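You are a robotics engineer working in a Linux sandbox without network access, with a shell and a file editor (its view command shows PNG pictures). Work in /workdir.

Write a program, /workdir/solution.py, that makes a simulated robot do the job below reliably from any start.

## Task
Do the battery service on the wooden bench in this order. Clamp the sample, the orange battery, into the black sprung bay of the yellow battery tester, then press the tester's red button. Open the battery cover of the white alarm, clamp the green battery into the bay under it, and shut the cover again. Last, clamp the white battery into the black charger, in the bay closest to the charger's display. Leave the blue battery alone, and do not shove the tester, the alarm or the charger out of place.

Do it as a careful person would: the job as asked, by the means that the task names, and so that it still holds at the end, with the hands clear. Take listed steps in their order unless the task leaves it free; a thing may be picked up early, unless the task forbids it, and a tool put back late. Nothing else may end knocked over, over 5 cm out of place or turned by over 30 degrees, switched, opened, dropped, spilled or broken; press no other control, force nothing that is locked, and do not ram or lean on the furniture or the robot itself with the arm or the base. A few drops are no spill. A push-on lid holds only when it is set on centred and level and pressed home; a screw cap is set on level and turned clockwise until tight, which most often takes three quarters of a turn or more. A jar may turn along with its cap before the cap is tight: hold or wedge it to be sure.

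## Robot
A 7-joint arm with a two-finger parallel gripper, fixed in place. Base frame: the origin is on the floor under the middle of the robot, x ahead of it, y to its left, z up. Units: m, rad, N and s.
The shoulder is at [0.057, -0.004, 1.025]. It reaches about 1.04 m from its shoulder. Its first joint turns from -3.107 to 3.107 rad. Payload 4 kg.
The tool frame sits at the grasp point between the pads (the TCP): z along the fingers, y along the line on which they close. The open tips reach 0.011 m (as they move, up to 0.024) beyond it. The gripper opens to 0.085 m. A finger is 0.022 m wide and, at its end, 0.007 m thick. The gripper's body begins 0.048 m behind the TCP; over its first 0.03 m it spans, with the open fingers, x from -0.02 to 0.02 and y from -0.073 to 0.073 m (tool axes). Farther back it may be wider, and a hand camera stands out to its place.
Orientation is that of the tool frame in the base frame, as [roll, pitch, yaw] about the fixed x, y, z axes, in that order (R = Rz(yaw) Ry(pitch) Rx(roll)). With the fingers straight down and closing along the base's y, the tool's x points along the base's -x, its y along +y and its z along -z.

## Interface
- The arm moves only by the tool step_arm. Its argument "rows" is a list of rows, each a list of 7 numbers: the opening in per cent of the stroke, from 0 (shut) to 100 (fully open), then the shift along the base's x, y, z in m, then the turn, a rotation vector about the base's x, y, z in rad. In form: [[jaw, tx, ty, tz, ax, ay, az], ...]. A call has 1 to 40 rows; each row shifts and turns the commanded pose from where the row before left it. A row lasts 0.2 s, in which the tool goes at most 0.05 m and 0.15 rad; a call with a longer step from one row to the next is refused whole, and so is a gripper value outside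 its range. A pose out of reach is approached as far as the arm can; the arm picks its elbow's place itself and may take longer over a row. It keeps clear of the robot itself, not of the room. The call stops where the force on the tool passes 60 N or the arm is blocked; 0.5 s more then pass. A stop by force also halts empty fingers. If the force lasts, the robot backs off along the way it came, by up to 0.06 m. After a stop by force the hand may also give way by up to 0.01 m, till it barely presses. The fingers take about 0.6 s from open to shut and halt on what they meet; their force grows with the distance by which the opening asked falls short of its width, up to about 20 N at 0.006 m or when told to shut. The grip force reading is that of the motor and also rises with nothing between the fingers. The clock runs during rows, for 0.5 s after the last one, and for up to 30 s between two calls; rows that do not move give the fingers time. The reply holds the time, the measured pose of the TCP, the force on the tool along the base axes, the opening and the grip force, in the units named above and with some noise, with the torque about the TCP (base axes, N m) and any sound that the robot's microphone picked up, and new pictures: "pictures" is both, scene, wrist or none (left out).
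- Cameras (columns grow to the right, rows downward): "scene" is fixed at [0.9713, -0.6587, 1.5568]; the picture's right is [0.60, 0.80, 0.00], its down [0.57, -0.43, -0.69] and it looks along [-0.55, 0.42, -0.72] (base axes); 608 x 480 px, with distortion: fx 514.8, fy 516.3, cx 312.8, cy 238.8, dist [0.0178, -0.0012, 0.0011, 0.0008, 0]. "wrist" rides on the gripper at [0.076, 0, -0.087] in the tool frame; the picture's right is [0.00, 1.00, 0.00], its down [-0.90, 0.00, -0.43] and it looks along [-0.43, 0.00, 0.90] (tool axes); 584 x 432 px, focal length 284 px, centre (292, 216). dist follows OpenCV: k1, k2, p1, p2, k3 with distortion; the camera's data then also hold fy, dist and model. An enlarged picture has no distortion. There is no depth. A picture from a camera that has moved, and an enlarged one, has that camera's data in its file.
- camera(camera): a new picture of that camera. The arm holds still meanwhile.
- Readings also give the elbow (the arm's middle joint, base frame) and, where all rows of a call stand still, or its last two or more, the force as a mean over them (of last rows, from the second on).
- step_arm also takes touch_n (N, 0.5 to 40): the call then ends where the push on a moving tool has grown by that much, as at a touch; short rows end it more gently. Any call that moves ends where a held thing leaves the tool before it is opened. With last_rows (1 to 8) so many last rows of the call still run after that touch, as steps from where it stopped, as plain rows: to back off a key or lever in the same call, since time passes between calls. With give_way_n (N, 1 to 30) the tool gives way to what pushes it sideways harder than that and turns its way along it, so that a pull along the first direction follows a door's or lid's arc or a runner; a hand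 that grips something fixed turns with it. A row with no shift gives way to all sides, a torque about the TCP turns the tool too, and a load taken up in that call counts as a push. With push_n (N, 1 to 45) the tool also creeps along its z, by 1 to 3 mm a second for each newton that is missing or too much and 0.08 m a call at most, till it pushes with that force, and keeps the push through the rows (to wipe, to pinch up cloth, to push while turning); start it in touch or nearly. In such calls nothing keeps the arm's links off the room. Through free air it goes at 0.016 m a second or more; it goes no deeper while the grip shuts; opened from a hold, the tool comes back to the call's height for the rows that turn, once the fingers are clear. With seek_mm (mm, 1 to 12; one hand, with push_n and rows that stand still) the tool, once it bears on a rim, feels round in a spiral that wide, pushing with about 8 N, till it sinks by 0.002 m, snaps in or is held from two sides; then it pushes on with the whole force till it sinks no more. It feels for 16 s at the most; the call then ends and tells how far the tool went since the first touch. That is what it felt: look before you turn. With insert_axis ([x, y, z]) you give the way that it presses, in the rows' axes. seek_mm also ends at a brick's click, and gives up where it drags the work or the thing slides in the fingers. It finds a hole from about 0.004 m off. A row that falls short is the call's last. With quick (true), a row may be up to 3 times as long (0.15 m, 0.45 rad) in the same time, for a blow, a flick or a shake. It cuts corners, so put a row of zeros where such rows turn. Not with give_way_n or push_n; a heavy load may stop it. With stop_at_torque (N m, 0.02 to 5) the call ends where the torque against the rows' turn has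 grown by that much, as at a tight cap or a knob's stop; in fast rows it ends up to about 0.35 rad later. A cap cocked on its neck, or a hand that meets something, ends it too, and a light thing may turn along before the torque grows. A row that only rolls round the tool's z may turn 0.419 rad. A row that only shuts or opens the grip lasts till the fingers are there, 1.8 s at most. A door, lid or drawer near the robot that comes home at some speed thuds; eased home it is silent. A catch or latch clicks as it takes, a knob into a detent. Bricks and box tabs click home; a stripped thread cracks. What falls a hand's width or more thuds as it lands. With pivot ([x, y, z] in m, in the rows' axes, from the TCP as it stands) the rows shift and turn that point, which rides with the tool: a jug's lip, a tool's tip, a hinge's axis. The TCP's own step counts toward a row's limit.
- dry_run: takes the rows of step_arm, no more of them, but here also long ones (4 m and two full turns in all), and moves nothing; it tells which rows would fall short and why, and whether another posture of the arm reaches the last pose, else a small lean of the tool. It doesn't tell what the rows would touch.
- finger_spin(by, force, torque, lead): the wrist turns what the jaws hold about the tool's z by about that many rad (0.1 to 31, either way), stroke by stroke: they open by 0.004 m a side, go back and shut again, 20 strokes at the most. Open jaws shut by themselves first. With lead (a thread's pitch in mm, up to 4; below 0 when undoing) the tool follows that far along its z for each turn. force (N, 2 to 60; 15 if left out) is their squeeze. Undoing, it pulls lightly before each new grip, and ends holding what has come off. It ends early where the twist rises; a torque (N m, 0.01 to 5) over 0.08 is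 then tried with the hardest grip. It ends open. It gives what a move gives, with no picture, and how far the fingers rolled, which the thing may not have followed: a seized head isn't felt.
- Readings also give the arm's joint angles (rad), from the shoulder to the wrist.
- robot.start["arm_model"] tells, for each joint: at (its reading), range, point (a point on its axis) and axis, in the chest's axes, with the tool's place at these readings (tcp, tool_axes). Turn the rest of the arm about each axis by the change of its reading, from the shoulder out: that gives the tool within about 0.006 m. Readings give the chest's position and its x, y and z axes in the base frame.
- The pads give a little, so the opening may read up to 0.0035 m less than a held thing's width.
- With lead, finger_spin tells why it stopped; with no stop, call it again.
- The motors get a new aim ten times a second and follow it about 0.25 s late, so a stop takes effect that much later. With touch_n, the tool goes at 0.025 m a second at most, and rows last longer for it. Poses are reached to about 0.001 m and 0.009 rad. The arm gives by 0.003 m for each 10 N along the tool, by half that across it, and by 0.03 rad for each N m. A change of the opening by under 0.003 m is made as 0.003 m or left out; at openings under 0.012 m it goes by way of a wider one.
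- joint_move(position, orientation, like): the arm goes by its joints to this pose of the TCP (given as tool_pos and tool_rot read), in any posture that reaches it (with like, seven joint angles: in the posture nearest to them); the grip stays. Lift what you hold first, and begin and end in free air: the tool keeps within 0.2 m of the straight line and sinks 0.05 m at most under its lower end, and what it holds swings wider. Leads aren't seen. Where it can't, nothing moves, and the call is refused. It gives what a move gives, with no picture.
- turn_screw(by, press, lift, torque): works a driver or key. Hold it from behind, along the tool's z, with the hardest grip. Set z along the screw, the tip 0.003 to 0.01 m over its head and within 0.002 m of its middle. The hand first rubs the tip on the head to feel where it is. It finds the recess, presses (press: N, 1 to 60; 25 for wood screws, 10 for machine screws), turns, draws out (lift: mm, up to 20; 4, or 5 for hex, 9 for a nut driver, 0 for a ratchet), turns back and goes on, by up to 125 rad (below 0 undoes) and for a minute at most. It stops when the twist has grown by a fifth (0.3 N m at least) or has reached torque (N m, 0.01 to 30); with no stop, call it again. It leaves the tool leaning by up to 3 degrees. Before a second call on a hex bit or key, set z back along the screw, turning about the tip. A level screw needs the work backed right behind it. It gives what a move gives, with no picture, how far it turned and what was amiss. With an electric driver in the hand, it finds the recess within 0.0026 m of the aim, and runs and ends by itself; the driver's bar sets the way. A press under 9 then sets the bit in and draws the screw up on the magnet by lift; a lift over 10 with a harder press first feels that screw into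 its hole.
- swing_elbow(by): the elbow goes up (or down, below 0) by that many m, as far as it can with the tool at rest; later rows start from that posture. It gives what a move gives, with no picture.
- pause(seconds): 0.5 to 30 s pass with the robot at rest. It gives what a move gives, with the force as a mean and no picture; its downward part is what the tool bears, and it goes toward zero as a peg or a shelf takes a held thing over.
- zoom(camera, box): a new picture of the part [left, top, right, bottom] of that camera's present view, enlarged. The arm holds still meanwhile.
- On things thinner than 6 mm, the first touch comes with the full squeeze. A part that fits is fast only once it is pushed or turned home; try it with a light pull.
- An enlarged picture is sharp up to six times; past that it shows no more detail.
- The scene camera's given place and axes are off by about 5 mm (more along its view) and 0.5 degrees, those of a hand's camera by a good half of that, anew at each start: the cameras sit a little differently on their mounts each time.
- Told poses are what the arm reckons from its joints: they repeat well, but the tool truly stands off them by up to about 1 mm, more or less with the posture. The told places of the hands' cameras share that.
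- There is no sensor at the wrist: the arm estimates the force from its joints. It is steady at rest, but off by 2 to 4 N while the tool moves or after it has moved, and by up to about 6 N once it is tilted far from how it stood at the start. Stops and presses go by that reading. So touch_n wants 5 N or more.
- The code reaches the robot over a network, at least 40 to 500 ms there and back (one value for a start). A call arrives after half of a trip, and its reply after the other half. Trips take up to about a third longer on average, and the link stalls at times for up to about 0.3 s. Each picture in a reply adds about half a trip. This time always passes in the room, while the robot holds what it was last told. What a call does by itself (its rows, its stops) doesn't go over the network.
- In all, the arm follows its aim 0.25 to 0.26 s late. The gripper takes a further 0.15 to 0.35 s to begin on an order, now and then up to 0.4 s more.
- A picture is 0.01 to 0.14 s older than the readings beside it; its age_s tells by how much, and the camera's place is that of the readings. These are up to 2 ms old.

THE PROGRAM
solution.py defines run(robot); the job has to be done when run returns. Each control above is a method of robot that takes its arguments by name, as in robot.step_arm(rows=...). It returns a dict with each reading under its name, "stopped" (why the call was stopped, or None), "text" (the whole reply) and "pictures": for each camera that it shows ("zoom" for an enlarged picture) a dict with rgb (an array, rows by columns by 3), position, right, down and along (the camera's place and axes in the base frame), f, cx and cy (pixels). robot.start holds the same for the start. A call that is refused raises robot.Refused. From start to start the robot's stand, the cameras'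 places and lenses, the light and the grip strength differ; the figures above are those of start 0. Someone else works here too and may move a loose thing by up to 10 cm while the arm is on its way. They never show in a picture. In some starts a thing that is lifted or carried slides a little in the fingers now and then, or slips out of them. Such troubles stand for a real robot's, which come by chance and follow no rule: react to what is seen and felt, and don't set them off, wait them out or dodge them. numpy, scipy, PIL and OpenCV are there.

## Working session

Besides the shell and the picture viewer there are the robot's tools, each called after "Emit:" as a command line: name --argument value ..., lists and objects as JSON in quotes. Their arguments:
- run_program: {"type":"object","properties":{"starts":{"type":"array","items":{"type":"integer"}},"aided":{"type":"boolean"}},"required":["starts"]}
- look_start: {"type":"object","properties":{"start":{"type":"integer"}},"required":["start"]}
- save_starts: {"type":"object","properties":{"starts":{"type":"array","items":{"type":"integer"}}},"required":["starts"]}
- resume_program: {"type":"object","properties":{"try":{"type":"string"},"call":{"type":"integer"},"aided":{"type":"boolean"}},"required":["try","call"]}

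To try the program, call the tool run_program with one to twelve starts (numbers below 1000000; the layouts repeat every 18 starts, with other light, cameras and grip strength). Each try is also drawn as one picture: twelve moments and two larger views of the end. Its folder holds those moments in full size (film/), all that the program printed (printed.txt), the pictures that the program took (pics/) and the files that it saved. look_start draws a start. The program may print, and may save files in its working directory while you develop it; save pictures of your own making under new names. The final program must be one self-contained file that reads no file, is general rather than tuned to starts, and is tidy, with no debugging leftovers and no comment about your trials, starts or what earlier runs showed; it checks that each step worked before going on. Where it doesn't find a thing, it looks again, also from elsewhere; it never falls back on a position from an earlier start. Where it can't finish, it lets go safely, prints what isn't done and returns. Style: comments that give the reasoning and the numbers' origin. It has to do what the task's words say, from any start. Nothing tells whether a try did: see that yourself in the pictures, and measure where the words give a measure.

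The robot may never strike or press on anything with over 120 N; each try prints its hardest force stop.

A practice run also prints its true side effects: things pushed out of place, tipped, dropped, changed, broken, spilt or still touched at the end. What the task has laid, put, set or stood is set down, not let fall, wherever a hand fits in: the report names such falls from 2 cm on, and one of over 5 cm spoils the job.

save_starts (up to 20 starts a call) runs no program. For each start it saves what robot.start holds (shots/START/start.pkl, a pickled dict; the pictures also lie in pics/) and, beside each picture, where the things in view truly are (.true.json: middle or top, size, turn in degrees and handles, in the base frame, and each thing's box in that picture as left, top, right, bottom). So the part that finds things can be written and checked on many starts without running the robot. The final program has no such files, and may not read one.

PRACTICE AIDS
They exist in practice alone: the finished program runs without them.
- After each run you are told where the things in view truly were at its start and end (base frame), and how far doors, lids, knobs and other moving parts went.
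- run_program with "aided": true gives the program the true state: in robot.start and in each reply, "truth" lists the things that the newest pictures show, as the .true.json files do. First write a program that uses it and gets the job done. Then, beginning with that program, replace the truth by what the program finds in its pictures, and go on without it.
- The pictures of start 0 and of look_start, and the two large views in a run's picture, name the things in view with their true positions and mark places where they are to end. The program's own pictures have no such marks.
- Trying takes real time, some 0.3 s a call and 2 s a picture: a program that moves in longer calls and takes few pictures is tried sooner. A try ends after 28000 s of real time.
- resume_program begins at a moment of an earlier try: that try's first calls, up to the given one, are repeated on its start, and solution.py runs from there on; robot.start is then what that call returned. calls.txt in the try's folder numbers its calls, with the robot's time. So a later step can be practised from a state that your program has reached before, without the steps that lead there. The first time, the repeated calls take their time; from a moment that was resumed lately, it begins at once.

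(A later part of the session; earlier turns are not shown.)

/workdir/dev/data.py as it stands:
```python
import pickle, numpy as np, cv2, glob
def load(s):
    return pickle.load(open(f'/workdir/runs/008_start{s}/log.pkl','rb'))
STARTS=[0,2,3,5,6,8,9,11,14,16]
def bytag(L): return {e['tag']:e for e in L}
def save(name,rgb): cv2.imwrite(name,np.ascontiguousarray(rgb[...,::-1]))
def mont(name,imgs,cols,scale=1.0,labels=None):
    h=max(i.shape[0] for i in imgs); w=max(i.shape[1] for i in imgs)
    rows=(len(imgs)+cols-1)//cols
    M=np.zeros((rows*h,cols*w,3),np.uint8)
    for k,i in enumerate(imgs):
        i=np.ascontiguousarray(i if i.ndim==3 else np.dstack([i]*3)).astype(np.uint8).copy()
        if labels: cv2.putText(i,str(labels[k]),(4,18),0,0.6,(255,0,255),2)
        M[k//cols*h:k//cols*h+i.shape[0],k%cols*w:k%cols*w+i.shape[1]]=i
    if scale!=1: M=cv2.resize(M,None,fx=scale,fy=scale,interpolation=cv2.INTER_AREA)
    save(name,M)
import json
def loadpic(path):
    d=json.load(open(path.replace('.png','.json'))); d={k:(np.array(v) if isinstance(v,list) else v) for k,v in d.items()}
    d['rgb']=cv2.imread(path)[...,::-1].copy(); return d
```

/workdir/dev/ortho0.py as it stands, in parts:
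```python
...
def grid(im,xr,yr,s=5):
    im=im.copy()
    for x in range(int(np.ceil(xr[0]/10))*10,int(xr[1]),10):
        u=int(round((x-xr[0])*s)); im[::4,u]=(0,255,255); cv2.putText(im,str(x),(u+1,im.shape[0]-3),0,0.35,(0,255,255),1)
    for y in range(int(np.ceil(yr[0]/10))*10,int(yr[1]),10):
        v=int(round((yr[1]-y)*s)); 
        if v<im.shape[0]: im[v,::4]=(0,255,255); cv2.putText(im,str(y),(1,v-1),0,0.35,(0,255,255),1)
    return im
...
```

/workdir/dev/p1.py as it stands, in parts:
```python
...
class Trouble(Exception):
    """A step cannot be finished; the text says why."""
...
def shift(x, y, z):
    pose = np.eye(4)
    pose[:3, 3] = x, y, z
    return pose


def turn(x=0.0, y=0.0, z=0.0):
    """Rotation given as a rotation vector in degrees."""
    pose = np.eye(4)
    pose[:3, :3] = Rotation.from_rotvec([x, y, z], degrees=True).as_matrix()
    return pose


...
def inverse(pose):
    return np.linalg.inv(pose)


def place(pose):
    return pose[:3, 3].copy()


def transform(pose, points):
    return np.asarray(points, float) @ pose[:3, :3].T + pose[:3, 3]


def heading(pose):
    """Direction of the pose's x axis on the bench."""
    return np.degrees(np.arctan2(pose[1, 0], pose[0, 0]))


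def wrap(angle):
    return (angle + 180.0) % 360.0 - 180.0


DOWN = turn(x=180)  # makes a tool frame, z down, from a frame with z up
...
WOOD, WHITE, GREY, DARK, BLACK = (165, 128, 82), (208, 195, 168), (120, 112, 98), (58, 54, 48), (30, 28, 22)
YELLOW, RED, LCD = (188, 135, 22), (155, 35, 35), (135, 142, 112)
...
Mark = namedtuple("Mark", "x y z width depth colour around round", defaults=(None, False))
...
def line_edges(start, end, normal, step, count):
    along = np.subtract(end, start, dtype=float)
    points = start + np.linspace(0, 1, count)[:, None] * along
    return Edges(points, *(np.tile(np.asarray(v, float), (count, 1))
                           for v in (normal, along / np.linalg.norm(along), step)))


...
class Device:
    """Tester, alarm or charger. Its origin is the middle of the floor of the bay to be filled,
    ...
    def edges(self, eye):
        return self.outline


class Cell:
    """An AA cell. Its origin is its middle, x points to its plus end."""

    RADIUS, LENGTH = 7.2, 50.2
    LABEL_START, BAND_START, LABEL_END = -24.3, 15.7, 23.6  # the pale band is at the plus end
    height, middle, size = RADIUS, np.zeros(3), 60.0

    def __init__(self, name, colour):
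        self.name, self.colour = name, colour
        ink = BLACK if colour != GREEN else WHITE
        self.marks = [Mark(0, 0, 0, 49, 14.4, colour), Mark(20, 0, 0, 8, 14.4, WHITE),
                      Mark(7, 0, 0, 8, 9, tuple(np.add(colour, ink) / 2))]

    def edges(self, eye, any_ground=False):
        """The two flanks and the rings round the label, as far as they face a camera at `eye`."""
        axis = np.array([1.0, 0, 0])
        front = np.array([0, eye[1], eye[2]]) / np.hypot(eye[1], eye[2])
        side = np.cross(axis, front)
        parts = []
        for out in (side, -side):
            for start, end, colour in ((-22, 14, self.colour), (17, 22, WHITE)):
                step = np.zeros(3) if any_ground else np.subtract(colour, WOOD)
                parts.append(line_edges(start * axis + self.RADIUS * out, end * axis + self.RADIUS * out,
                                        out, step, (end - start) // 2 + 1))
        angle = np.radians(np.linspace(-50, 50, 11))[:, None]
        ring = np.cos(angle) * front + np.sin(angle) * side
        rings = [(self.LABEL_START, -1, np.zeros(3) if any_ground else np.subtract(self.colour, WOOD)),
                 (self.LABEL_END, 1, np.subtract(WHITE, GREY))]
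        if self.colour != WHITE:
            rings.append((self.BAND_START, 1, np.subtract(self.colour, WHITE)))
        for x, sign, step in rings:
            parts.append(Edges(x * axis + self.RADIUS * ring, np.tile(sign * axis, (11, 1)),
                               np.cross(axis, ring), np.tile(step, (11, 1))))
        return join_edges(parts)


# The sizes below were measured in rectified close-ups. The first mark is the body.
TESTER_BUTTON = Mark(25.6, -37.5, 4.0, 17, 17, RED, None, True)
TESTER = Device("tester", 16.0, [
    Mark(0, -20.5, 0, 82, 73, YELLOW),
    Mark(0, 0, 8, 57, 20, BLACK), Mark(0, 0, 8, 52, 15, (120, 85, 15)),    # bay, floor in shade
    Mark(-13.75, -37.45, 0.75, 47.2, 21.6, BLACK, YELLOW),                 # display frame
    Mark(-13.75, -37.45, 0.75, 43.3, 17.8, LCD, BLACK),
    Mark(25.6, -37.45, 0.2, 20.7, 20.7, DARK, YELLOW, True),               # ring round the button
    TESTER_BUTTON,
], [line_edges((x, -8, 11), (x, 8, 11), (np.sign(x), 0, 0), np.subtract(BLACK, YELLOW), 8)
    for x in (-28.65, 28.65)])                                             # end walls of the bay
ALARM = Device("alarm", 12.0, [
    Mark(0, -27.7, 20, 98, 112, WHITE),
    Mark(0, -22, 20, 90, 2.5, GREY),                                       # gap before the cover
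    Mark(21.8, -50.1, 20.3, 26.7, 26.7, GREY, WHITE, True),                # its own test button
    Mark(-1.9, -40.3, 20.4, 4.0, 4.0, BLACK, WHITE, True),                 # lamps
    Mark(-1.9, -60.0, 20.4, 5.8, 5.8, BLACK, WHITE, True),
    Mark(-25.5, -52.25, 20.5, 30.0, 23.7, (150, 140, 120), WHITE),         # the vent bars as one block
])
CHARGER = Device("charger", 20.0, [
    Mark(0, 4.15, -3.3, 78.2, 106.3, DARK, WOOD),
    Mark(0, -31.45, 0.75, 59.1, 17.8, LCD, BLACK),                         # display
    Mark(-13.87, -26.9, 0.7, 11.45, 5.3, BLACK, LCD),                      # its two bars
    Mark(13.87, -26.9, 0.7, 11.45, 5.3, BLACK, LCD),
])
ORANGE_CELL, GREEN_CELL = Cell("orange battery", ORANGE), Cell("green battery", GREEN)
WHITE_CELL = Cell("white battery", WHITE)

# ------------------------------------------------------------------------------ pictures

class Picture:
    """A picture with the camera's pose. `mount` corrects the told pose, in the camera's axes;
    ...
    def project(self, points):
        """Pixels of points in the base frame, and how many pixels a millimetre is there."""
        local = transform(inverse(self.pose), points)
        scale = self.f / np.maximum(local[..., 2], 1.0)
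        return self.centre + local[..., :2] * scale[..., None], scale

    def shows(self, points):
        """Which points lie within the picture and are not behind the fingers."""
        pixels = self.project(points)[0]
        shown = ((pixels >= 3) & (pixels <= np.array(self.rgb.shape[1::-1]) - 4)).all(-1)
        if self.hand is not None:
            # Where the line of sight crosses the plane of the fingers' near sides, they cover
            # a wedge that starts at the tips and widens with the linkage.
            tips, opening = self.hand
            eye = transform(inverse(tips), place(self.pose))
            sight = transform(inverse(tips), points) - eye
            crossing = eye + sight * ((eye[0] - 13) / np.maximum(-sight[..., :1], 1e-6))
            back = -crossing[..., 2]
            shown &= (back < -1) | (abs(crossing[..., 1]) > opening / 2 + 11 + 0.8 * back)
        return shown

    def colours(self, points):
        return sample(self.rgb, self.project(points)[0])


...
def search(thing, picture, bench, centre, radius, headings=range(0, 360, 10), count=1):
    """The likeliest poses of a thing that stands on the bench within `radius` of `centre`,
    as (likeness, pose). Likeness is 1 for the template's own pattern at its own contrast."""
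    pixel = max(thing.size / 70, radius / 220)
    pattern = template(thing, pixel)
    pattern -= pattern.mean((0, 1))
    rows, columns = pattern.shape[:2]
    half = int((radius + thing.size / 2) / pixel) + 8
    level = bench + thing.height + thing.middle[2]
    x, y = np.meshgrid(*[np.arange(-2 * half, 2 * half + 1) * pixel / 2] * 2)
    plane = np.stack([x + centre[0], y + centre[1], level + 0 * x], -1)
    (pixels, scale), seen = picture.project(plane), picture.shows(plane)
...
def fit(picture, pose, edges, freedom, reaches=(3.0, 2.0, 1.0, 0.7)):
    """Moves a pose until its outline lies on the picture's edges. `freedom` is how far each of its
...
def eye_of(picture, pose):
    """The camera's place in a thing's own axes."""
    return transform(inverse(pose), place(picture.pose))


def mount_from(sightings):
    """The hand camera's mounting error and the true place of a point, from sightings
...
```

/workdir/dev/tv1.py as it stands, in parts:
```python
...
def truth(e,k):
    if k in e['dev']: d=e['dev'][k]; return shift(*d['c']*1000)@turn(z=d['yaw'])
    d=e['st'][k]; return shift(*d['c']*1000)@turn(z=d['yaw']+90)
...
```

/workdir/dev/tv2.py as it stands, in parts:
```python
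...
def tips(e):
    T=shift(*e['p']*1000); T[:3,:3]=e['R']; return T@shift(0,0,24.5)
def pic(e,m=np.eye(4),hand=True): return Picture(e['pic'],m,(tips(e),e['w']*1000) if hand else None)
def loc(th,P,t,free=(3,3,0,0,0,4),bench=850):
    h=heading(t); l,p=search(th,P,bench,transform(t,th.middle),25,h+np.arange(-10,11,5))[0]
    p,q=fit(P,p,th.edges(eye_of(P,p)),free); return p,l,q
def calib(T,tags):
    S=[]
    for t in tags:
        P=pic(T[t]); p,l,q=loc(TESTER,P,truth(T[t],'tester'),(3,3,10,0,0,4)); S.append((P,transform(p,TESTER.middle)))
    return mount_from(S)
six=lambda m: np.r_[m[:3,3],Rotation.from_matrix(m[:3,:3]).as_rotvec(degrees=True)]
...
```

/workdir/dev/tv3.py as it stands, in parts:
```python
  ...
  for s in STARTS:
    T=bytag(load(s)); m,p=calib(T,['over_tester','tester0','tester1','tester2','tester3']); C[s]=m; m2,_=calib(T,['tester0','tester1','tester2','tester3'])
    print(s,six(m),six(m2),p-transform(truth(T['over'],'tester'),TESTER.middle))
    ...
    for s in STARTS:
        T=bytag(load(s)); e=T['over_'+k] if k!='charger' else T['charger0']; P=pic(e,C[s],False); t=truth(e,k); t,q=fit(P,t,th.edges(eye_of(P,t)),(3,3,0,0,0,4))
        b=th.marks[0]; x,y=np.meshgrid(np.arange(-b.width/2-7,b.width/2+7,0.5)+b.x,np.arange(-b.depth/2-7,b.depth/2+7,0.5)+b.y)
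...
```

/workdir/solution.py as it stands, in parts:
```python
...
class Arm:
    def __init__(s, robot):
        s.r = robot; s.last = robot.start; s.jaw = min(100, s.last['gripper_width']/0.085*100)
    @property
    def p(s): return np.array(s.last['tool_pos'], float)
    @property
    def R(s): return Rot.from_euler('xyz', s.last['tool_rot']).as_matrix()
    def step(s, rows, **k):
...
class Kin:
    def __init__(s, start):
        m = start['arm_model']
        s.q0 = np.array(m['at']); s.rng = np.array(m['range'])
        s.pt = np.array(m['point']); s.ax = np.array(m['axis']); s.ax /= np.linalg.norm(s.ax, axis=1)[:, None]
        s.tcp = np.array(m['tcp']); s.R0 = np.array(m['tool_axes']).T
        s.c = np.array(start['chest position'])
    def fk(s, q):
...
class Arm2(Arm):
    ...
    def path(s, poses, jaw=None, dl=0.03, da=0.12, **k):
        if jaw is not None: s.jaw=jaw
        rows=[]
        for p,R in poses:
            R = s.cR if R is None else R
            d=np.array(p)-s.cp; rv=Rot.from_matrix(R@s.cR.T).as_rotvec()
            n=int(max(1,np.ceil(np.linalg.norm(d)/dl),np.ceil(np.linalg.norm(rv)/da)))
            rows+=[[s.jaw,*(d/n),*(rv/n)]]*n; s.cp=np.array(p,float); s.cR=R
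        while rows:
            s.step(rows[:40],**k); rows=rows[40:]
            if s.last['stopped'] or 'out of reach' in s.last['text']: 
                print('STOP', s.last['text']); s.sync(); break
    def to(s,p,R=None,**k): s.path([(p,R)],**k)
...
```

View /tmp/a.png

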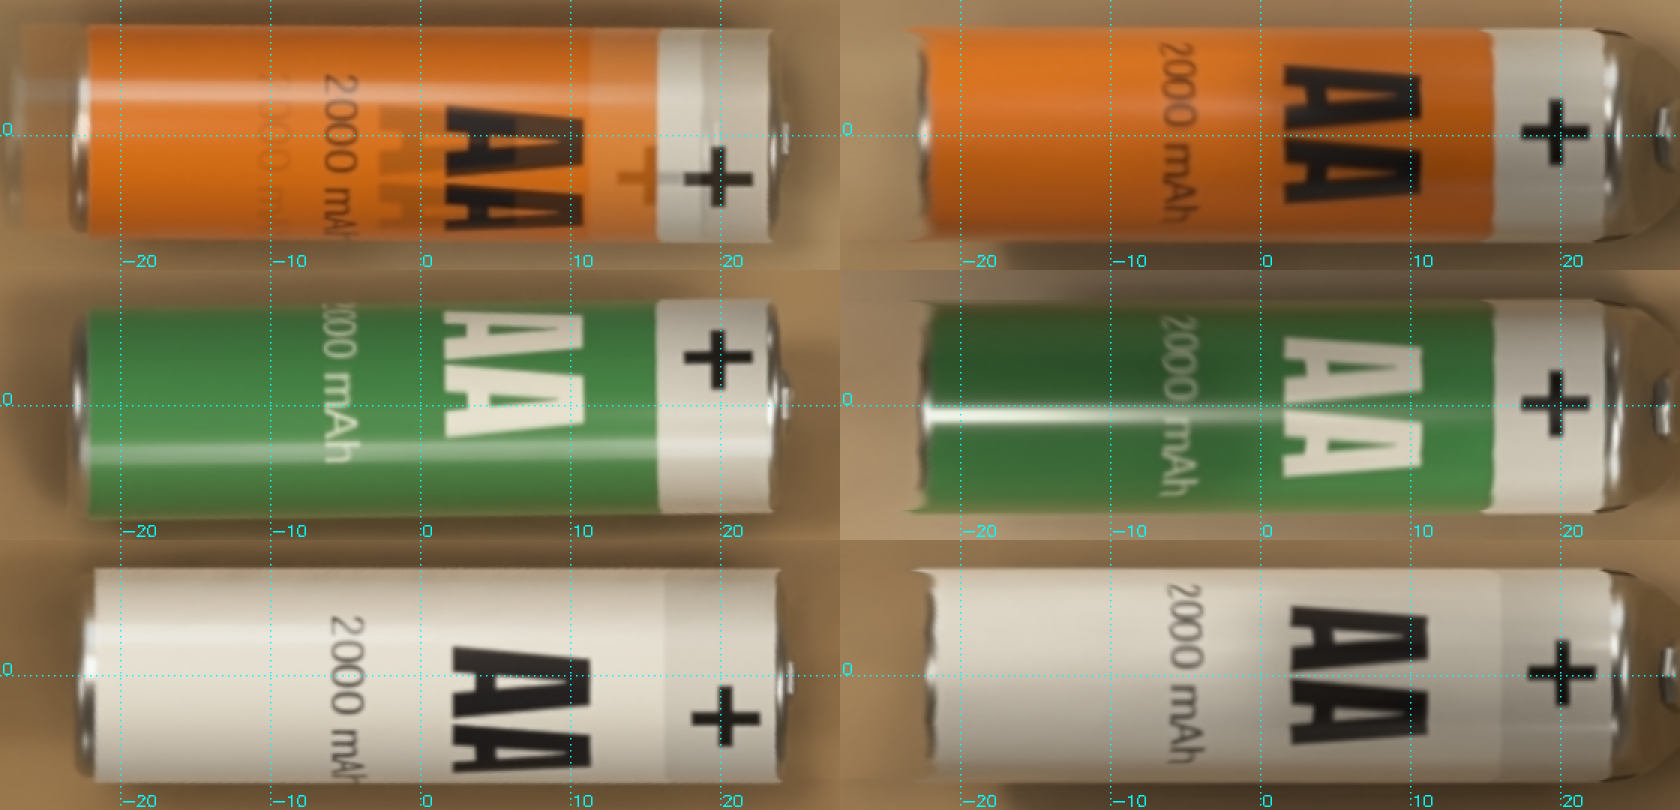

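```bash
cd /workdir/dev; python - <<'E'
s=open('p1.py').read()
old=s[s.index("# The sizes below were measured"):s.index('ORANGE_CELL, GREEN_CELL')]
new='''# The sizes below were measured in rectified close-ups. The first mark is the body.
TESTER_BUTTON = Mark(26.1, -38.2, 4.0, 17.3, 17.3, RED, None, True)
TESTER = Device("tester", 16.0, [
    Mark(0, -20.8, 0, 83, 74, YELLOW),
    Mark(0, 0, 8, 58, 20, BLACK), Mark(0, 0, 8, 53, 17, (130, 95, 25)),    # bay, floor in shade
    Mark(-14.0, -38.2, 0.5, 48.1, 22.0, BLACK, YELLOW),                    # display frame
    Mark(-14.0, -38.2, 0.5, 44.1, 18.1, LCD, BLACK),
    Mark(26.1, -38.2, 0.0, 21.1, 21.1, DARK, YELLOW, True),                # ring round the button
    TESTER_BUTTON,
], [line_edges((x, -8, 11), (x, 8, 11), (np.sign(x), 0, 0), np.subtract(BLACK, YELLOW), 8)
    for x in (-29.2, 29.2)])                                               # end walls of the bay
ALARM = Device("alarm", 12.0, [
    Mark(0, -28, 20, 100, 114, WHITE),
    Mark(0, -22.5, 20, 90, 2.5, GREY),                                     # gap before the cover
    Mark(22.2, -51.1, 20.3, 27.2, 27.2, GREY, WHITE, True),                # its own test button
    Mark(-1.9, -41.1, 20.4, 4.1, 4.1, BLACK, WHITE, True),                 # lamps
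    Mark(-1.9, -61.2, 20.4, 5.9, 5.9, BLACK, WHITE, True),
    Mark(-26.0, -53.3, 20.5, 30.6, 24.2, (150, 140, 120), WHITE),          # the vent bars as one block
])
CHARGER = Device("charger", 20.0, [
    Mark(0, 4.2, -3.3, 79.7, 108.4, DARK, WOOD),
    Mark(0, -32.05, 0.5, 60.2, 18.1, LCD, BLACK),                          # display
    Mark(-14.15, -27.4, 0.5, 11.7, 5.4, BLACK, LCD),                       # its two bars
    Mark(14.15, -27.4, 0.5, 11.7, 5.4, BLACK, LCD),
])
'''
s=s.replace(old,new).replace("-24.3, 15.7, 23.6","-23.4, 15.4, 22.9")
open('p1.py','w').write(s)
E
cat > tv4.py <<'E'
from tv3 import *
from ortho0 import grid
C={}
for s in STARTS:
    T=bytag(load(s)); m,p=calib(T,['over_tester','tester0','tester1','tester2','tester3']); C[s]=m; line=f'{s:2d} {six(m)} {p-transform(truth(T["over"],"tester"),TESTER.middle)}'
    for k,near in (('tester','tester0'),('alarm','alarm0'),('charger','charger0')):
        P=pic(T[near],m,False); t=truth(T[near],k); a,l,q=loc(TH[k],P,t,(3,3,5,0,0,4))
        line+=f' {k[0]} {err(a,t).round(1)} {q:.2f}'
    print(line)
pickle.dump(C,open('cal.pkl','wb'))
out=[]
for k in ('orange','green','white'):
  for tag in ('_near','_lift'):
    acc=[];E=[]
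    for s in STARTS:
        T=bytag(load(s)); e=T[k+tag]; P=pic(e,C[s],False); t0=truth(e,k) if tag=='_near' else tips(e)@shift(0,0,-4)@DOWN; ed=TH[k].edges(eye_of(P,t0),tag!='_near')
        t,q=fit(P,t0,ed,(3,3,0,0,0,4 if tag=='_near' else 0)); E.append(np.r_[six(inverse(t0)@t)[[0,1,5]],q])
        eye=eye_of(P,t); fr=np.array([0,eye[1],eye[2]])/np.hypot(*eye[1:]); sd=np.cross([1,0,0],fr)
        x,y=np.meshgrid(np.arange(-28,28,0.1),np.arange(-9,9,0.1)); h=np.sqrt(np.maximum(7.2**2-y**2,0))
        acc.append(P.colours(transform(t,x[...,None]*[1,0,0]+y[...,None]*sd+h[...,None]*fr)))
    print(k,tag,np.mean(E,0),np.std(E,0))
    out.append(grid(np.mean(acc,0).astype(np.uint8),(-28,28),(-9,9),10))
mont('/tmp/a.png',out,2,1.5)
E
python tv4.py; python -c "
import json;print([t for t in json.load(open('/workdir/shots/0/pics/000_scene.true.json')) if 'rech' in str(t)][:1])"
```

```text
 0 [ 1.17 -1.44 -0.66  0.1  -0.19  0.08] [ 1.    0.27 -1.89] t [ 1.   0.3 -2.2 -0. ] 1.00 a [ 1.1  0.7 -4.  -0. ] 0.96 c [ 2.   0.4 -2.7 -0. ] 0.87
 2 [-2.83 -1.58 -3.33  0.1  -0.03  0.05] [ 1.23 -0.34 -1.24] t [ 1.2 -0.4 -1.5  0. ] 1.00 a [ 1.3  0.  -2.5  0.1] 0.96 c [ 1.2 -0.2 -1.8  0. ] 0.87
 3 [-3.01  0.06 -0.99 -0.03 -0.02 -0.03] [-0.16  0.73 -0.72] t [-0.3  0.3 -0.7  0. ] 1.00 a [-0.1  0.6 -2.2 -0.1] 0.99 c [-0.7  0.1 -2.2  0.1] 1.00
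 5 [ 0.98 -0.88 -5.68  0.05 -0.29  0.07] [-0.38 -0.35 -0.36] t [-0.4 -0.4 -0.3  0.2] 1.00 a [-1.  -1.2 -2.2  0.1] 0.99 c [-0.6 -1.1 -0.7  0.3] 0.86
 6 [ 1.46 -0.62  3.16 -0.14 -0.05 -0.16] [-0.43  1.26 -0.56] t [-0.5  1.3 -0.5 -0.2] 1.00 a [-0.6  2.  -1.7 -0.2] 0.98 c [-0.   1.8 -1.4 -0.1] 0.99
 8 [-0.31  1.64  0.22  0.02  0.04  0.06] [ 1.38 -0.75 -0.81] t [ 1.3 -0.9 -0.7  0.2] 1.00 a [ 1.1  0.  -2.1  0.1] 0.99 c [ 1.1 -0.3 -1.2  0.3] 0.99
 9 [ 1.42  1.01 -4.22  0.1  -0.17  0.2 ] [-1.17 -0.16 -0.74] t [-1.1 -0.2 -1.  -0.1] 1.00 a [-1.4 -0.5 -2.5  0. ] 0.98 c [-0.7 -1.  -1.7 -0.1] 0.99
11 [-2.03 -0.3   2.81  0.06  0.04  0.04] [-0.18  2.14 -0.91] t [-0.2  2.  -1.1 -0.2] 1.00 a [-0.2  1.4 -2.2 -0.1] 0.96 c [ 0.4  1.6 -2.  -0.2] 0.99
14 [ 2.26  0.11 -2.94 -0.    0.17 -0.01] [ 2.07 -0.6  -0.09] t [ 2.  -1.  -0.1 -0.1] 1.00 a [ 1.  -0.8 -0.7 -0.2] 0.97 c [ 1.  -0.5 -0.9  0.1] 0.88
16 [ 0.95 -2.78 -3.13  0.1  -0.25  0.07] [ 0.45 -1.23 -0.37] t [ 0.5 -1.2 -0.6 -0.1] 1.00 a [ 0.1 -1.  -2.  -0.3] 0.99 c [ 0.2 -1.1 -0.9 -0. ] 0.86
orange _near [-1.59  0.65  0.11  0.96] [0.9  1.07 0.2  0.05]
orange _lift [-1.01  0.19 -0.    0.73] [0.88 1.07 0.   0.04]
green _near [ 0.36 -0.57 -0.42  0.9 ] [0.81 1.17 0.13 0.08]
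green _lift [ 0.8  -0.28  0.    0.73] [1.12 0.84 0.   0.03]
white _near [-0.98  0.3   0.02  0.95] [0.81 1.14 0.17 0.01]
white _lift [-0.01  0.11  0.    0.75] [0.83 0.8  0.   0.05]
[]
```

View /tmp/a.png

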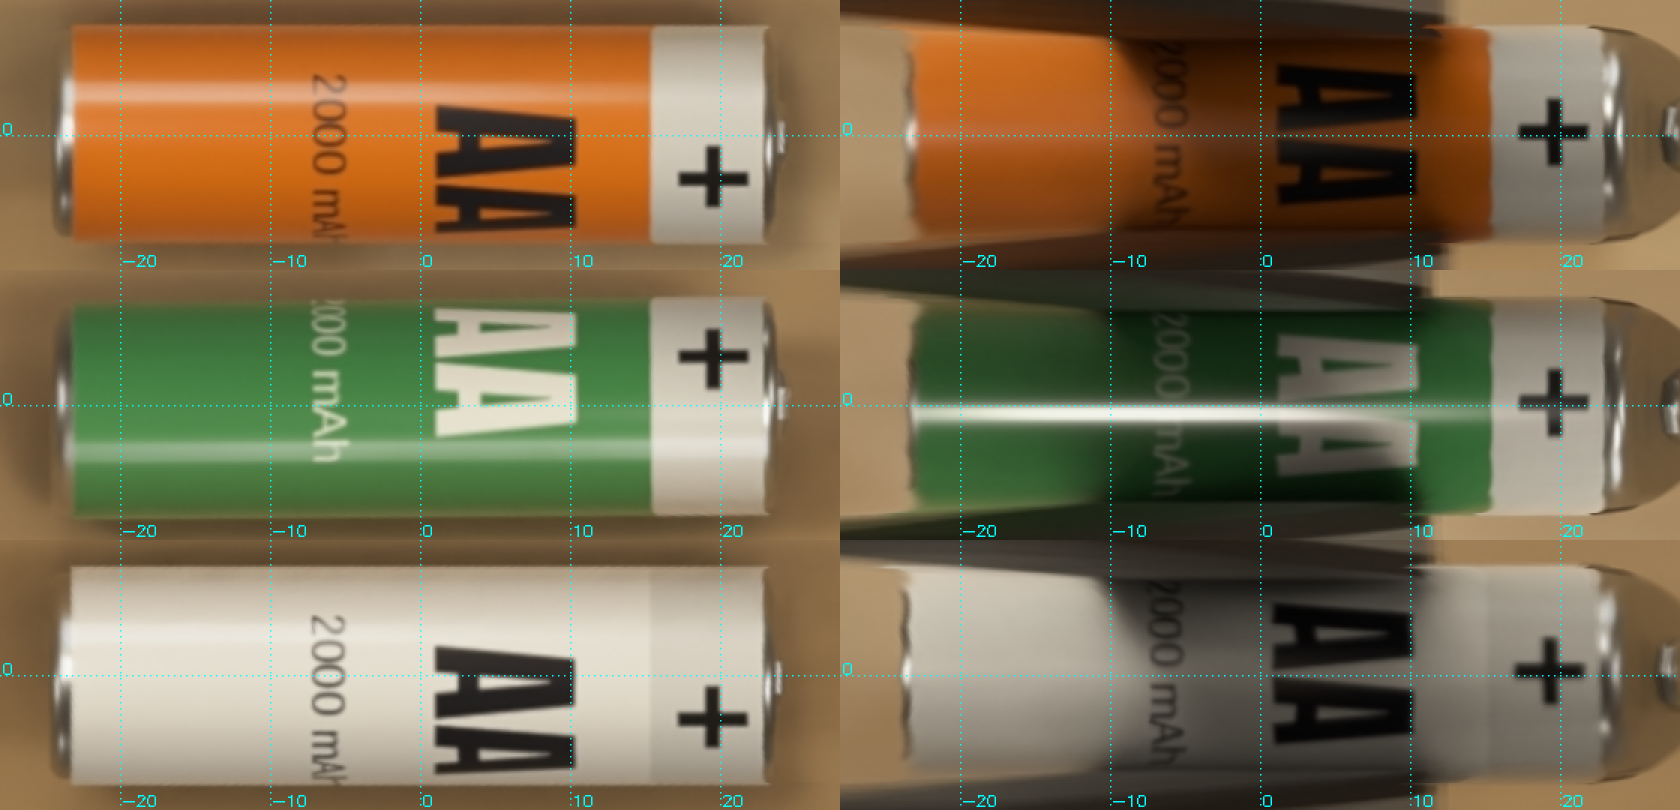

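```bash
cd /workdir/dev; python - <<'E'
s=open('p1.py').read()
s=s.replace('''            # Where the line of sight crosses the plane of the fingers' near sides, they cover
            # a wedge that starts at the tips and widens with the linkage.
''','''            # Where the line of sight crosses the plane of the fingers' near sides, each covers a
            # wedge that starts at its tip and widens with the linkage; the palm begins 65 mm back.
''').replace('''            back = -crossing[..., 2]
            shown &= (back < -1) | (abs(crossing[..., 1]) > opening / 2 + 11 + 0.8 * back)
''','''            back, aside = -crossing[..., 2], abs(crossing[..., 1])
            between = (aside < 0.35 * opening - 8) & (back < 65)
            shown &= (back < -1) | between | (aside > opening / 2 + 11 + 0.8 * back)
''')
s=s.replace("pixel = max(thing.size / 70, radius / 220)","pixel = thing.size / (70 if radius < 100 else 35)")
s=s.replace('''    def edges(self, eye, any_ground=False):
        """The two flanks and the rings round the label, as far as they face a camera at `eye`."""
''','''    def edges(self, eye, any_ground=False, flanks_from=-22):
        """The two flanks and the rings round the label, as far as they face a camera at `eye`."""
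''').replace("((-22, 14, self.colour), (17, 22, WHITE))","((flanks_from, 14, self.colour), (17, 22, WHITE))")
s=s.replace("-23.4, 15.4, 22.9","-23.3, 15.4, 22.9")
open('p1.py','w').write(s)
E
cat > p2.py <<'E'


# ------------------------------------------------------------------------------ the arm

class Arm:
    """Moves the fingertips. Their frame is the tool frame, shifted to the ends of the fingers."""

    TO_TIPS = shift(0, 0, 24.5)   # nearly shut, the fingers end this far beyond the TCP
    STROKE = 85.0
    WRIST = 334.0                 # from the tips back to the wrist joint, by the arm model
    NEAREST, FARTHEST = 280.0, 720.0  # wrist to shoulder, inside the limits of the elbow

    def __init__(self, robot):
        self.robot = robot
        self.note(robot.start)
        self.asked = min(self.opening, self.STROKE)
        self.shoulder = 1000 * np.add(robot.start["chest position"], robot.start["arm_model"]["point"][1])

    def note(self, reply):
        tool = shift(*np.multiply(reply["tool_pos"], 1000))
        tool[:3, :3] = Rotation.from_euler("xyz", reply["tool_rot"]).as_matrix()
        self.tips = tool @ self.TO_TIPS
        self.opening = 1000 * reply["gripper_width"]
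        self.clicked = "click" in reply["text"]
        return reply

    def bearing(self, pose):
        """Direction from the shoulder to a pose."""
        x, y, _ = place(pose) - self.shoulder
        return np.degrees(np.arctan2(y, x))

    def stretch(self, pose):
        return np.linalg.norm(transform(pose, (0, 0, -self.WRIST)) - self.shoulder)

    def lean(self, pose, about=None, axis=None):
        """The pose, turned no more than the arm's reach needs about a level axis through `about`."""
        about = place(pose) if about is None else about
        if axis is None:
            axis = turn(z=self.bearing(pose))[:3, 1]
        options = [shift(*about) @ turn(*(sign * angle * axis)) @ shift(*-about) @ pose
                   for angle in range(41) for sign in (1, -1)]
        return next((p for p in options if self.NEAREST <= self.stretch(p) <= self.FARTHEST), pose)

    def follow(self, poses, pace=30.0, touch=None):
        """Goes through the poses in straight lines, `pace` mm to a row at most. With `touch` it
        stops once the push has grown by so many N. Tells whether it got to the end."""
        rows, last = [], self.tips
        for pose in poses:
            spin = Rotation.from_matrix(pose[:3, :3] @ last[:3, :3].T).as_rotvec()
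            way = place(pose @ inverse(self.TO_TIPS)) - place(last @ inverse(self.TO_TIPS))
            count = int(max(1, np.ceil(np.linalg.norm(way) / pace), np.ceil(np.linalg.norm(spin) / 0.12)))
            rows += [[100 * self.asked / self.STROKE, *(way / count / 1000), *(spin / count)]] * count
            last = pose
        options = {} if touch is None else {"touch_n": touch}
        for first in range(0, len(rows), 40):
            reply = self.note(self.robot.step_arm(rows=np.array(rows[first:first + 40]).tolist(), **options))
            if reply["stopped"] or "out of reach" in reply["text"]:
                return False
        return True

    def go(self, pose, **options):
        return self.follow([pose], **options)

    def rise(self, height, **options):
        return self.go(shift(0, 0, height) @ self.tips, **options)

    def settle(self, pose):
        """Friction in the joints leaves up to 1 mm after a move; this takes most of it out."""
        for _ in range(3):
            if not self.go(pose, touch=8.0):
                return False
            if np.linalg.norm(place(pose) - place(self.tips)) < 0.35:
                break
        return True

    def grip(self, opening):
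        self.asked = opening
        self.note(self.robot.step_arm(rows=[[100 * opening / self.STROKE, 0, 0, 0, 0, 0, 0]]))

    def travel(self, goal, clear):
        """Goes to a pose, crossing the bench with the tips at least at the height `clear`.
        The hand turns so that its camera never passes the side towards the shoulder,
        where the last joint has its stop."""
        start, end = (shift(0, 0, max(0, clear - pose[2, 3])) @ pose for pose in (self.tips, goal))
        outward = [wrap(heading(pose) - self.bearing(pose)) for pose in (start, end)]
        spin = wrap(self.bearing(end) - self.bearing(start)) + outward[1] - outward[0]
        tilt = Rotation.from_matrix((end @ inverse(turn(z=spin) @ start))[:3, :3]).as_rotvec(degrees=True)
        way = place(end) - place(start)
        count = int(max(1, np.linalg.norm(way) / 25 + 1, (abs(spin) + np.linalg.norm(tilt)) / 6 + 1))
        path = []
        for part in np.linspace(0, 1, count + 1):
            pose = turn(*(part * tilt)) @ turn(z=part * spin) @ start
            pose[:3, 3] = place(start) + part * way
            path.append(self.lean(pose))
        return self.follow(path + [goal])

    def unwind(self, poses):
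        """Takes the plain posture, elbow up and wrist untwisted, at the first of these poses
        that the joints find a way to."""
        for pose in poses:
            tool = pose @ inverse(self.TO_TIPS)
            try:
                self.note(self.robot.joint_move(
                    position=(place(tool) / 1000).tolist(),
                    orientation=Rotation.from_matrix(tool[:3, :3]).as_euler("xyz").tolist(),
                    like=[float(np.radians(self.bearing(pose))), 0.2, 0.0, 1.4, 0.0, 1.4, 0.0]))
                return True
            except self.robot.Refused:
                continue
        return False


# ------------------------------------------------------------------------------ finding things

class Eyes:
    """Keeps track of the bench's height and of where things were last seen."""

    LIKENESS, SHARE = 0.5, 0.65  # a true find has over 0.6 and 0.8; look-alikes stay under one of these

    def __init__(self, robot, arm):
        self.robot, self.arm = robot, arm
        self.wide = Picture(robot.camera(camera="wrist")["pictures"]["wrist"])
        self.camera = inverse(arm.tips) @ self.wide.told  # the camera on the hand, as told
        self.mount = np.eye(4)
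        self.bench = None
        self.seen = {}

    def picture(self):
        data = self.robot.camera(camera="wrist")["pictures"]["wrist"]
        return Picture(data, self.mount, (self.arm.tips, self.arm.opening))

    def zoom(self, point, span, hand=True):
        """An enlarged picture that shows at least `span` mm round a point."""
        self.wide.pose = self.arm.tips @ self.camera @ self.mount
        pixel, scale = self.wide.project(point)
        size = np.array(self.wide.rgb.shape[1::-1], float)
        half = size / 2 * np.clip(span * scale / size.min(), 1 / 6, 1)
        pixel = np.clip(pixel, half, size - half)
        data = self.robot.zoom(camera="wrist", box=np.r_[pixel - half, pixel + half].tolist())["pictures"]["zoom"]
        return Picture(data, self.mount, (self.arm.tips, self.arm.opening) if hand else None)

    def identify(self, thing, picture, guess, radius=25.0, rise=0.0):
        """The thing's exact pose if the picture shows it near `guess`, else None.
        `rise` is how far its height may differ from that of the guess."""
        bench = guess[2, 3] - thing.height
        for likeness, rough in search(thing, picture, bench, transform(guess, thing.middle), radius):
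            if likeness < self.LIKENESS:
                continue
            fits = [fit(picture, pose, thing.edges(eye_of(picture, pose)), (3, 3, rise, 0, 0, 5))
                    for pose in ([rough] if isinstance(thing, Cell) else [rough, guess])]
            pose, share = max(fits, key=lambda result: result[1])
            if share >= self.SHARE:
                return pose
        return None

    def measure(self, thing, guess, hand=True):
        pose = self.identify(thing, self.zoom(transform(guess, thing.middle), thing.size + 25, hand), guess)
        if pose is not None:
            self.seen[thing] = pose
        return pose

    def scan(self, thing, picture):
        """Looks for a thing anywhere in a wide picture just taken, and checks the likeliest
        places in enlarged ones."""
        height = picture.pose[2, 3] - self.bench
        centre = transform(picture.pose, (0, 0, height))
        for likeness, guess in search(thing, picture, self.bench, centre, 1.3 * height, count=3):
            if likeness >= self.LIKENESS and self.measure(thing, guess) is not None:
                return True
        return False

    def lookouts(self, near=None):
        """Poses high over the ground in front of the arm, for the near and the far part of its
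        reach; those that look at `near` come first."""
        views = []
        for bearing in (0, -45, 45, -90, 90):
            for radius, pitch, middle in ((340, 25, 400), (430, 45, 680)):
                ahead = shift(*self.arm.shoulder) @ turn(z=bearing)
                distance = 0 if near is None else np.linalg.norm((transform(ahead, (middle, 0, 0)) - near)[:2])
                views.append((distance, ahead @ shift(radius + 40, 0, 120) @ DOWN @ turn(y=pitch)))
        return [pose for _, pose in sorted(views, key=lambda view: view[0])]

    def find_bench(self):
        """Finds the tester, whose size in the picture tells the height of the bench."""
        for lookout in self.lookouts():
            self.arm.travel(lookout, lookout[2, 3])
            picture, guesses = self.picture(), []
            for distance in np.geomspace(250, 750, 12):
                centre = transform(picture.pose, (0, 0, distance))
                guesses += search(TESTER, picture, picture.pose[2, 3] - distance, centre, 1.2 * distance,
                                  range(0, 360, 12))
            likeness, guess = max(guesses, key=lambda result: result[0])
            if likeness < self.LIKENESS:
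                continue
            picture = self.zoom(transform(guess, TESTER.middle), TESTER.size + 50)
            sight = transform(guess, TESTER.middle) - place(picture.pose)
            for factor in (0, 0.03, -0.03, 0.06, -0.06):
                pose = self.identify(TESTER, picture, shift(*(factor * sight)) @ guess, rise=15)
                if pose is not None:
                    self.seen[TESTER], self.bench = pose, pose[2, 3] - TESTER.height
                    return picture, transform(pose, TESTER.middle)
        raise Trouble("the tester was not found")

    def calibrate(self):
        """The camera sits some 3 mm off its told place, and a bay leaves a cell 1.3 mm of play.
        Looks at the tester from several sides and finds the mounting that makes the looks agree."""
        for _ in range(3):
            self.mount = np.eye(4)
            sightings = [self.find_bench()]
            tester = self.seen[TESTER]
            middle = transform(tester, TESTER.middle)
            for aside, pitch in ((0, 25), (-90, 0), (0, 0), (90, 0)):
                self.arm.travel(self.viewpoint(middle, self.arm.bearing(tester) + aside, 75, pitch), self.bench + 70)
                picture = self.zoom(middle, TESTER.size + 25)
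                pose = self.identify(TESTER, picture, tester, rise=10)
                if pose is None:
                    break
                sightings.append((picture, transform(pose, TESTER.middle)))
            else:
                self.mount, middle = mount_from(sightings)
                spread = [np.linalg.norm(transform(p.told @ self.mount @ inverse(p.told), point) - middle)
                          for p, point in sightings[1:]]
                if max(spread) < 2.5:  # else the tester was moved meanwhile
                    self.seen[TESTER] = shift(*(middle - transform(tester, TESTER.middle))) @ tester
                    self.bench = self.seen[TESTER][2, 3] - TESTER.height
                    return
        raise Trouble("the looks at the tester do not agree")

    def viewpoint(self, point, direction, gap, pitch=0.0):
        """Tips `gap` mm over a point and 40 mm short of it, so that the fingers hide nothing."""
        pose = shift(*point) @ turn(z=direction) @ DOWN @ turn(y=pitch) @ shift(-40, 0, -gap)
        return self.arm.lean(pose, about=point)

    def survey(self, things):
        """Looks from one lookout after another until all these things have been seen."""
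        missing = list(things)
        lost = [place(self.seen.pop(thing)) for thing in things if thing in self.seen]
        near = np.mean(lost or [place(pose) for pose in self.seen.values()], axis=0)
        for lookout in self.lookouts(near):
            self.arm.travel(lookout, self.bench + 110)
            picture = self.picture()
            missing = [thing for thing in missing if not self.scan(thing, picture)]
            if not missing:
                return
        raise Trouble("not found: " + ", ".join(thing.name for thing in missing))

    def find(self, thing, gap, clear, aside=0.0):
        """Goes to look at a thing from close by, along its x axis turned by `aside`, and gives its
        pose. It may have been moved, so the hand follows until it stands where it was expected."""
        for _ in range(6):
            if thing not in self.seen:
                self.survey([thing])
            guess = self.seen[thing]
            self.arm.travel(self.viewpoint(transform(guess, thing.middle), heading(guess) + aside, gap), clear)
            pose = self.measure(thing, guess)
            if pose is None:
                if not self.scan(thing, self.picture()):
                    self.survey([thing])
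            elif np.linalg.norm(place(pose) - place(guess)) < 15 and abs(wrap(heading(pose) - heading(guess))) < 20:
                return pose
        raise Trouble(f"the {thing.name} is never where it was just seen")
E
cat > dbg.py <<'E'


# ================= development hooks (never part of the final program)
import pickle as _pk, time as _time, sys as _sys
np.set_printoptions(precision=1, suppress=True, linewidth=200)
_LOG = open('log.txt', 'w')
def L(*a): print(*a, file=_LOG); _LOG.flush()
class Spy:
    def __init__(s, robot):
        s.r = robot; s.start = robot.start; s.Refused = robot.Refused; s.n = 0; s.truth = {}; s.cells = []; s.take(robot.start)
    def take(s, r):
        if r.get('truth') is not None and r.get('pictures'):
            s.cells = [t for t in r['truth'] if t['name'] == 'rechargeable battery']
            s.truth.update({t['name']: t for t in r['truth']})
    def __getattr__(s, name):
        f = getattr(s.r, name)
        def call(**k):
            s.n += 1
            fr = _sys._getframe(1); st = []
            while fr and len(st) < 4: st.append(fr.f_code.co_name); fr = fr.f_back
            try: r = f(**k)
            except s.Refused as e:
                L(s.n, name, 'REFUSED', str(e)[:150]); raise
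            s.take(r); s.last = r
            if name in ('zoom', 'camera'): L(s.n, name, '<'.join(st)); return r
            t = [l for l in r['text'].split('\n') if l.split(':')[0] not in ('clock','tool_pos','tool_rot','force','torque','gripper_width','finger_force','joint angles','elbow','chest position','chest axes') and not l.startswith('joints allow')]
            tip = np.array(r['tool_pos']) * 1000 + 24.5 * Rotation.from_euler('xyz', r['tool_rot']).as_matrix()[:, 2]
            L(s.n, '<'.join(x for x in st if x not in ('follow', 'go')), f"t{r['clock']:.0f}", tip, 'F', np.array(r['force']), f"w{r['gripper_width']*1000:.1f}", 'q', np.array(r['joint angles'])[[2, 3, 5, 6]], ' | '.join(t)[:170])
            return r
        return call
_BAY = {'tester': 'battery tester bay', 'alarm': 'alarm battery bay', 'charger': 'charger front bay'}
def six(m): return np.r_[m[:3, 3], Rotation.from_matrix(m[:3, :3]).as_rotvec(degrees=True)]
_fit, _search, _identify = fit, search, Eyes.identify
def fit(*a, **k):
    p, q = _fit(*a, **k)
    if _sys._getframe(1).f_code.co_name not in ('cover_angle', '<listcomp>x'): L('      fit', place(p), round(heading(p), 1), round(q, 2))
    return p, q
def search(thing, *a, **k):
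    r = _search(thing, *a, **k)
    if _sys._getframe(1).f_code.co_name != 'find_bench': L('      search', thing.name, [(round(l, 2), *place(p).round().tolist(), round(heading(p))) for l, p in r])
    return r
def _id(self, thing, *a, **k):
    p = _identify(self, thing, *a, **k); r = self.robot
    if p is not None:
        if isinstance(thing, Cell) and r.cells:
            t = min(r.cells, key=lambda t: np.linalg.norm(np.array(t['centre']) * 1000 - place(p)))
            L('      ERR', thing.name, place(p) - np.array(t['centre']) * 1000, round(wrap(heading(p) - t['yaw'] - 90), 1))
        elif _BAY.get(thing.name) in r.truth:
            t = r.truth[_BAY[thing.name]]; L('      ERR', thing.name, place(p) - np.array(t['top']) * 1000, round(wrap(heading(p) - t['yaw']), 1))
    return p
Eyes.identify = _id
E
cat > t1.py <<'E'

def run(robot):
    robot = Spy(robot); arm = Arm(robot); eyes = Eyes(robot, arm)
    z = max(arm.tips[2, 3], arm.shoulder[2] + 100) - arm.shoulder[2]
    opts = [shift(*arm.shoulder) @ turn(z=b) @ shift(r, 0, z) @ DOWN for b in (0, -25, 25, -50) for r in (380, 450)]
    ok = arm.unwind(opts); print('unwind', ok, robot.n)
    t = _time.process_time(); eyes.calibrate(); print('cal', six(eyes.mount), round(eyes.bench, 1), robot.n, round(_time.process_time() - t))
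    eyes.survey([ALARM, CHARGER, ORANGE_CELL, GREEN_CELL, WHITE_CELL]); print('survey', robot.n, robot.last['clock'], round(_time.process_time() - t))
E
cat > build.sh <<'E'
#!/bin/bash
# usage: build.sh extra files...
cd /workdir/dev; cat p1.py p2.py $(ls p3.py 2>/dev/null) "$@" > ../solution.py; python -m py_compile ../solution.py && wc -l ../solution.py
E
chmod +x build.sh; ./build.sh dbg.py t1.py
```

```text
693 ../solution.py
```

Emit:
run_program --starts '[1,13]' --aided true

```text
start 1: the program crashed; ended at 150 s after 53 calls; force stops 0; side effects: none; picture: runs/009_start1/film.png
truly, at the start (base frame, m): rechargeable battery middle [0.413, -0.237, 0.857], turned 135.0 degrees; battery tester bay top [0.447, -0.037, 0.866], turned 45.0 degrees; battery tester test button middle [0.492, -0.045, 0.868], slid to -0.0 (shut 0.0, open 0.002); alarm battery cover middle [0.352, -0.487, 0.882], turned to -0.0 degrees (shut 0.0, open 105.0); rechargeable battery middle [0.258, -0.293, 0.857], turned -45.0 degrees; alarm battery bay top [0.351, -0.485, 0.862], turned -135.0 degrees; rechargeable battery middle [0.336, -0.159, 0.857], turned 135.0 degrees; charger front bay top [0.643, -0.41, 0.87], turned -135.0 degrees; battery tester middle [0.461, -0.051, 0.863], turned 45.0 degrees; rechargeable battery middle [0.244, -0.209, 0.857], turned 135.0 degrees; blusher brush middle [0.608, -0.099, 0.863], turned 50.0 degrees; foundation brush middle [0.651, -0.142, 0.86], turned 50.0 degrees
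truly, at the end (base frame, m): rechargeable battery middle [0.413, -0.237, 0.857], turned 135.0 degrees; battery tester bay top [0.447, -0.037, 0.866], turned 45.0 degrees; battery tester test button middle [0.492, -0.045, 0.868], slid to -0.0 (shut 0.0, open 0.002); alarm battery cover middle [0.352, -0.487, 0.882], turned to -0.0 degrees (shut 0.0, open 105.0); rechargeable battery middle [0.258, -0.293, 0.857], turned -45.0 degrees; alarm battery bay top [0.351, -0.485, 0.862], turned -135.0 degrees; rechargeable battery middle [0.336, -0.159, 0.857], turned 135.0 degrees; charger front bay top [0.643, -0.41, 0.87], turned -135.0 degrees; rechargeable battery middle [0.244, -0.209, 0.857], turned 135.0 degrees
truly, parts that move: battery tester test button slides from 0 (shut) to 2 (open) mm: -0 at the start, -0 to -0 on the way, -0 at the end; alarm battery cover turns from 0 (shut) to 105 (open) degrees: -0 at the start, -0 to -0 on the way, -0 at the end; battery tester bay spring slides from 0 (shut) to 2 (open) mm: -0 at the start, -0 to -0 on the way, -0 at the end; brush washer power button slides from 0 (shut) to 2 (open) mm: -0 at the start, -0 to -0 on the way, -0 at the end; alarm test button slides from 0 (shut) to 2 (open) mm: -0 at the start, -0 to -0 on the way, -0 at the end; electric toothbrush power button slides from 0 (shut) to 2 (open) mm: -0 at the start, -0 to -0 on the way, -0 at the end; steriliser box start button slides from 0 (shut) to 2 (open) mm: -0 at the start, -0 to -0 on the way, -0 at the end; charger front bay spring slides from 0 (shut) to 2 (open) mm: -0 at the start, -0 to -0 on the way, -0 at the end
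unwind True 2
cal [ 0.4 -1.9 -2.1  0.2  0.4 -0.1] 851.6 13 13
Traceback (most recent call last):
  File "solution.py", line 693, in run
    eyes.survey([ALARM, CHARGER, ORANGE_CELL, GREEN_CELL, WHITE_CELL]); print('survey', robot.n, robot.last['clock'], round(_time.process_time() - t))
    ~~~~~~~~~~~^^^^^^^^^^^^^^^^^^^^^^^^^^^^^^^^^^^^^^^^^^^^^^^^^^^^^^^
  File "solution.py", line 618, in survey
    raise Trouble("not found: " + ", ".join(thing.name for thing in missing))
<run_path>.Trouble: not found: charger, green battery

start 13: the program crashed; ended at 142 s after 55 calls; force stops 0; side effects: none; picture: runs/009_start13/film.png
truly, at the start (base frame, m): rechargeable battery middle [0.413, -0.237, 0.857], turned 135.0 degrees; battery tester bay top [0.447, -0.037, 0.866], turned 45.0 degrees; battery tester test button middle [0.492, -0.045, 0.868], slid to -0.0 (shut 0.0, open 0.002); alarm battery cover middle [0.352, -0.487, 0.882], turned to -0.0 degrees (shut 0.0, open 105.0); rechargeable battery middle [0.258, -0.293, 0.857], turned -45.0 degrees; alarm battery bay top [0.351, -0.485, 0.862], turned -135.0 degrees; rechargeable battery middle [0.336, -0.159, 0.857], turned 135.0 degrees; charger front bay top [0.643, -0.41, 0.87], turned -135.0 degrees; battery tester middle [0.461, -0.051, 0.863], turned 45.0 degrees; blusher brush middle [0.608, -0.099, 0.863], turned 50.0 degrees; foundation brush middle [0.651, -0.142, 0.86], turned 50.0 degrees; rechargeable battery middle [0.244, -0.209, 0.857], turned 135.0 degrees; nail buffer middle [0.778, 0.056, 0.861], turned 37.0 degrees; comb middle [0.82, -0.014, 0.852], turned 48.0 degrees
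truly, at the end (base frame, m): rechargeable battery middle [0.413, -0.237, 0.857], turned 135.0 degrees; battery tester bay top [0.447, -0.037, 0.866], turned 45.0 degrees; battery tester test button middle [0.492, -0.045, 0.868], slid to -0.0 (shut 0.0, open 0.002); alarm battery cover middle [0.352, -0.487, 0.882], turned to -0.0 degrees (shut 0.0, open 105.0); rechargeable battery middle [0.258, -0.293, 0.857], turned -45.0 degrees; alarm battery bay top [0.351, -0.485, 0.862], turned -135.0 degrees; rechargeable battery middle [0.336, -0.159, 0.857], turned 135.0 degrees; charger front bay top [0.643, -0.41, 0.87], turned -135.0 degrees
truly, parts that move: battery tester test button slides from 0 (shut) to 2 (open) mm: -0 at the start, -0 to -0 on the way, -0 at the end; alarm battery cover turns from 0 (shut) to 105 (open) degrees: -0 at the start, -0 to -0 on the way, -0 at the end; battery tester bay spring slides from 0 (shut) to 2 (open) mm: -0 at the start, -0 to -0 on the way, -0 at the end; brush washer power button slides from 0 (shut) to 2 (open) mm: -0 at the start, -0 to -0 on the way, -0 at the end; alarm test button slides from 0 (shut) to 2 (open) mm: -0 at the start, -0 to -0 on the way, -0 at the end; steriliser box start button slides from 0 (shut) to 2 (open) mm: -0 at the start, -0 to -0 on the way, -0 at the end; electric toothbrush power button slides from 0 (shut) to 2 (open) mm: -0 at the start, -0 to -0 on the way, -0 at the end; charger front bay spring slides from 0 (shut) to 2 (open) mm: -0 at the start, -0 to -0 on the way, -0 at the end
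unwind True 2
cal [-2.8  0.8  1.6 -0.2 -0.1  0. ] 849.0 13 13
Traceback (most recent call last):
  File "solution.py", line 693, in run
    eyes.survey([ALARM, CHARGER, ORANGE_CELL, GREEN_CELL, WHITE_CELL]); print('survey', robot.n, robot.last['clock'], round(_time.process_time() - t))
    ~~~~~~~~~~~^^^^^^^^^^^^^^^^^^^^^^^^^^^^^^^^^^^^^^^^^^^^^^^^^^^^^^^
  File "solution.py", line 618, in survey
    raise Trouble("not found: " + ", ".join(thing.name for thing in missing))
<run_path>.Trouble: not found: charger
```

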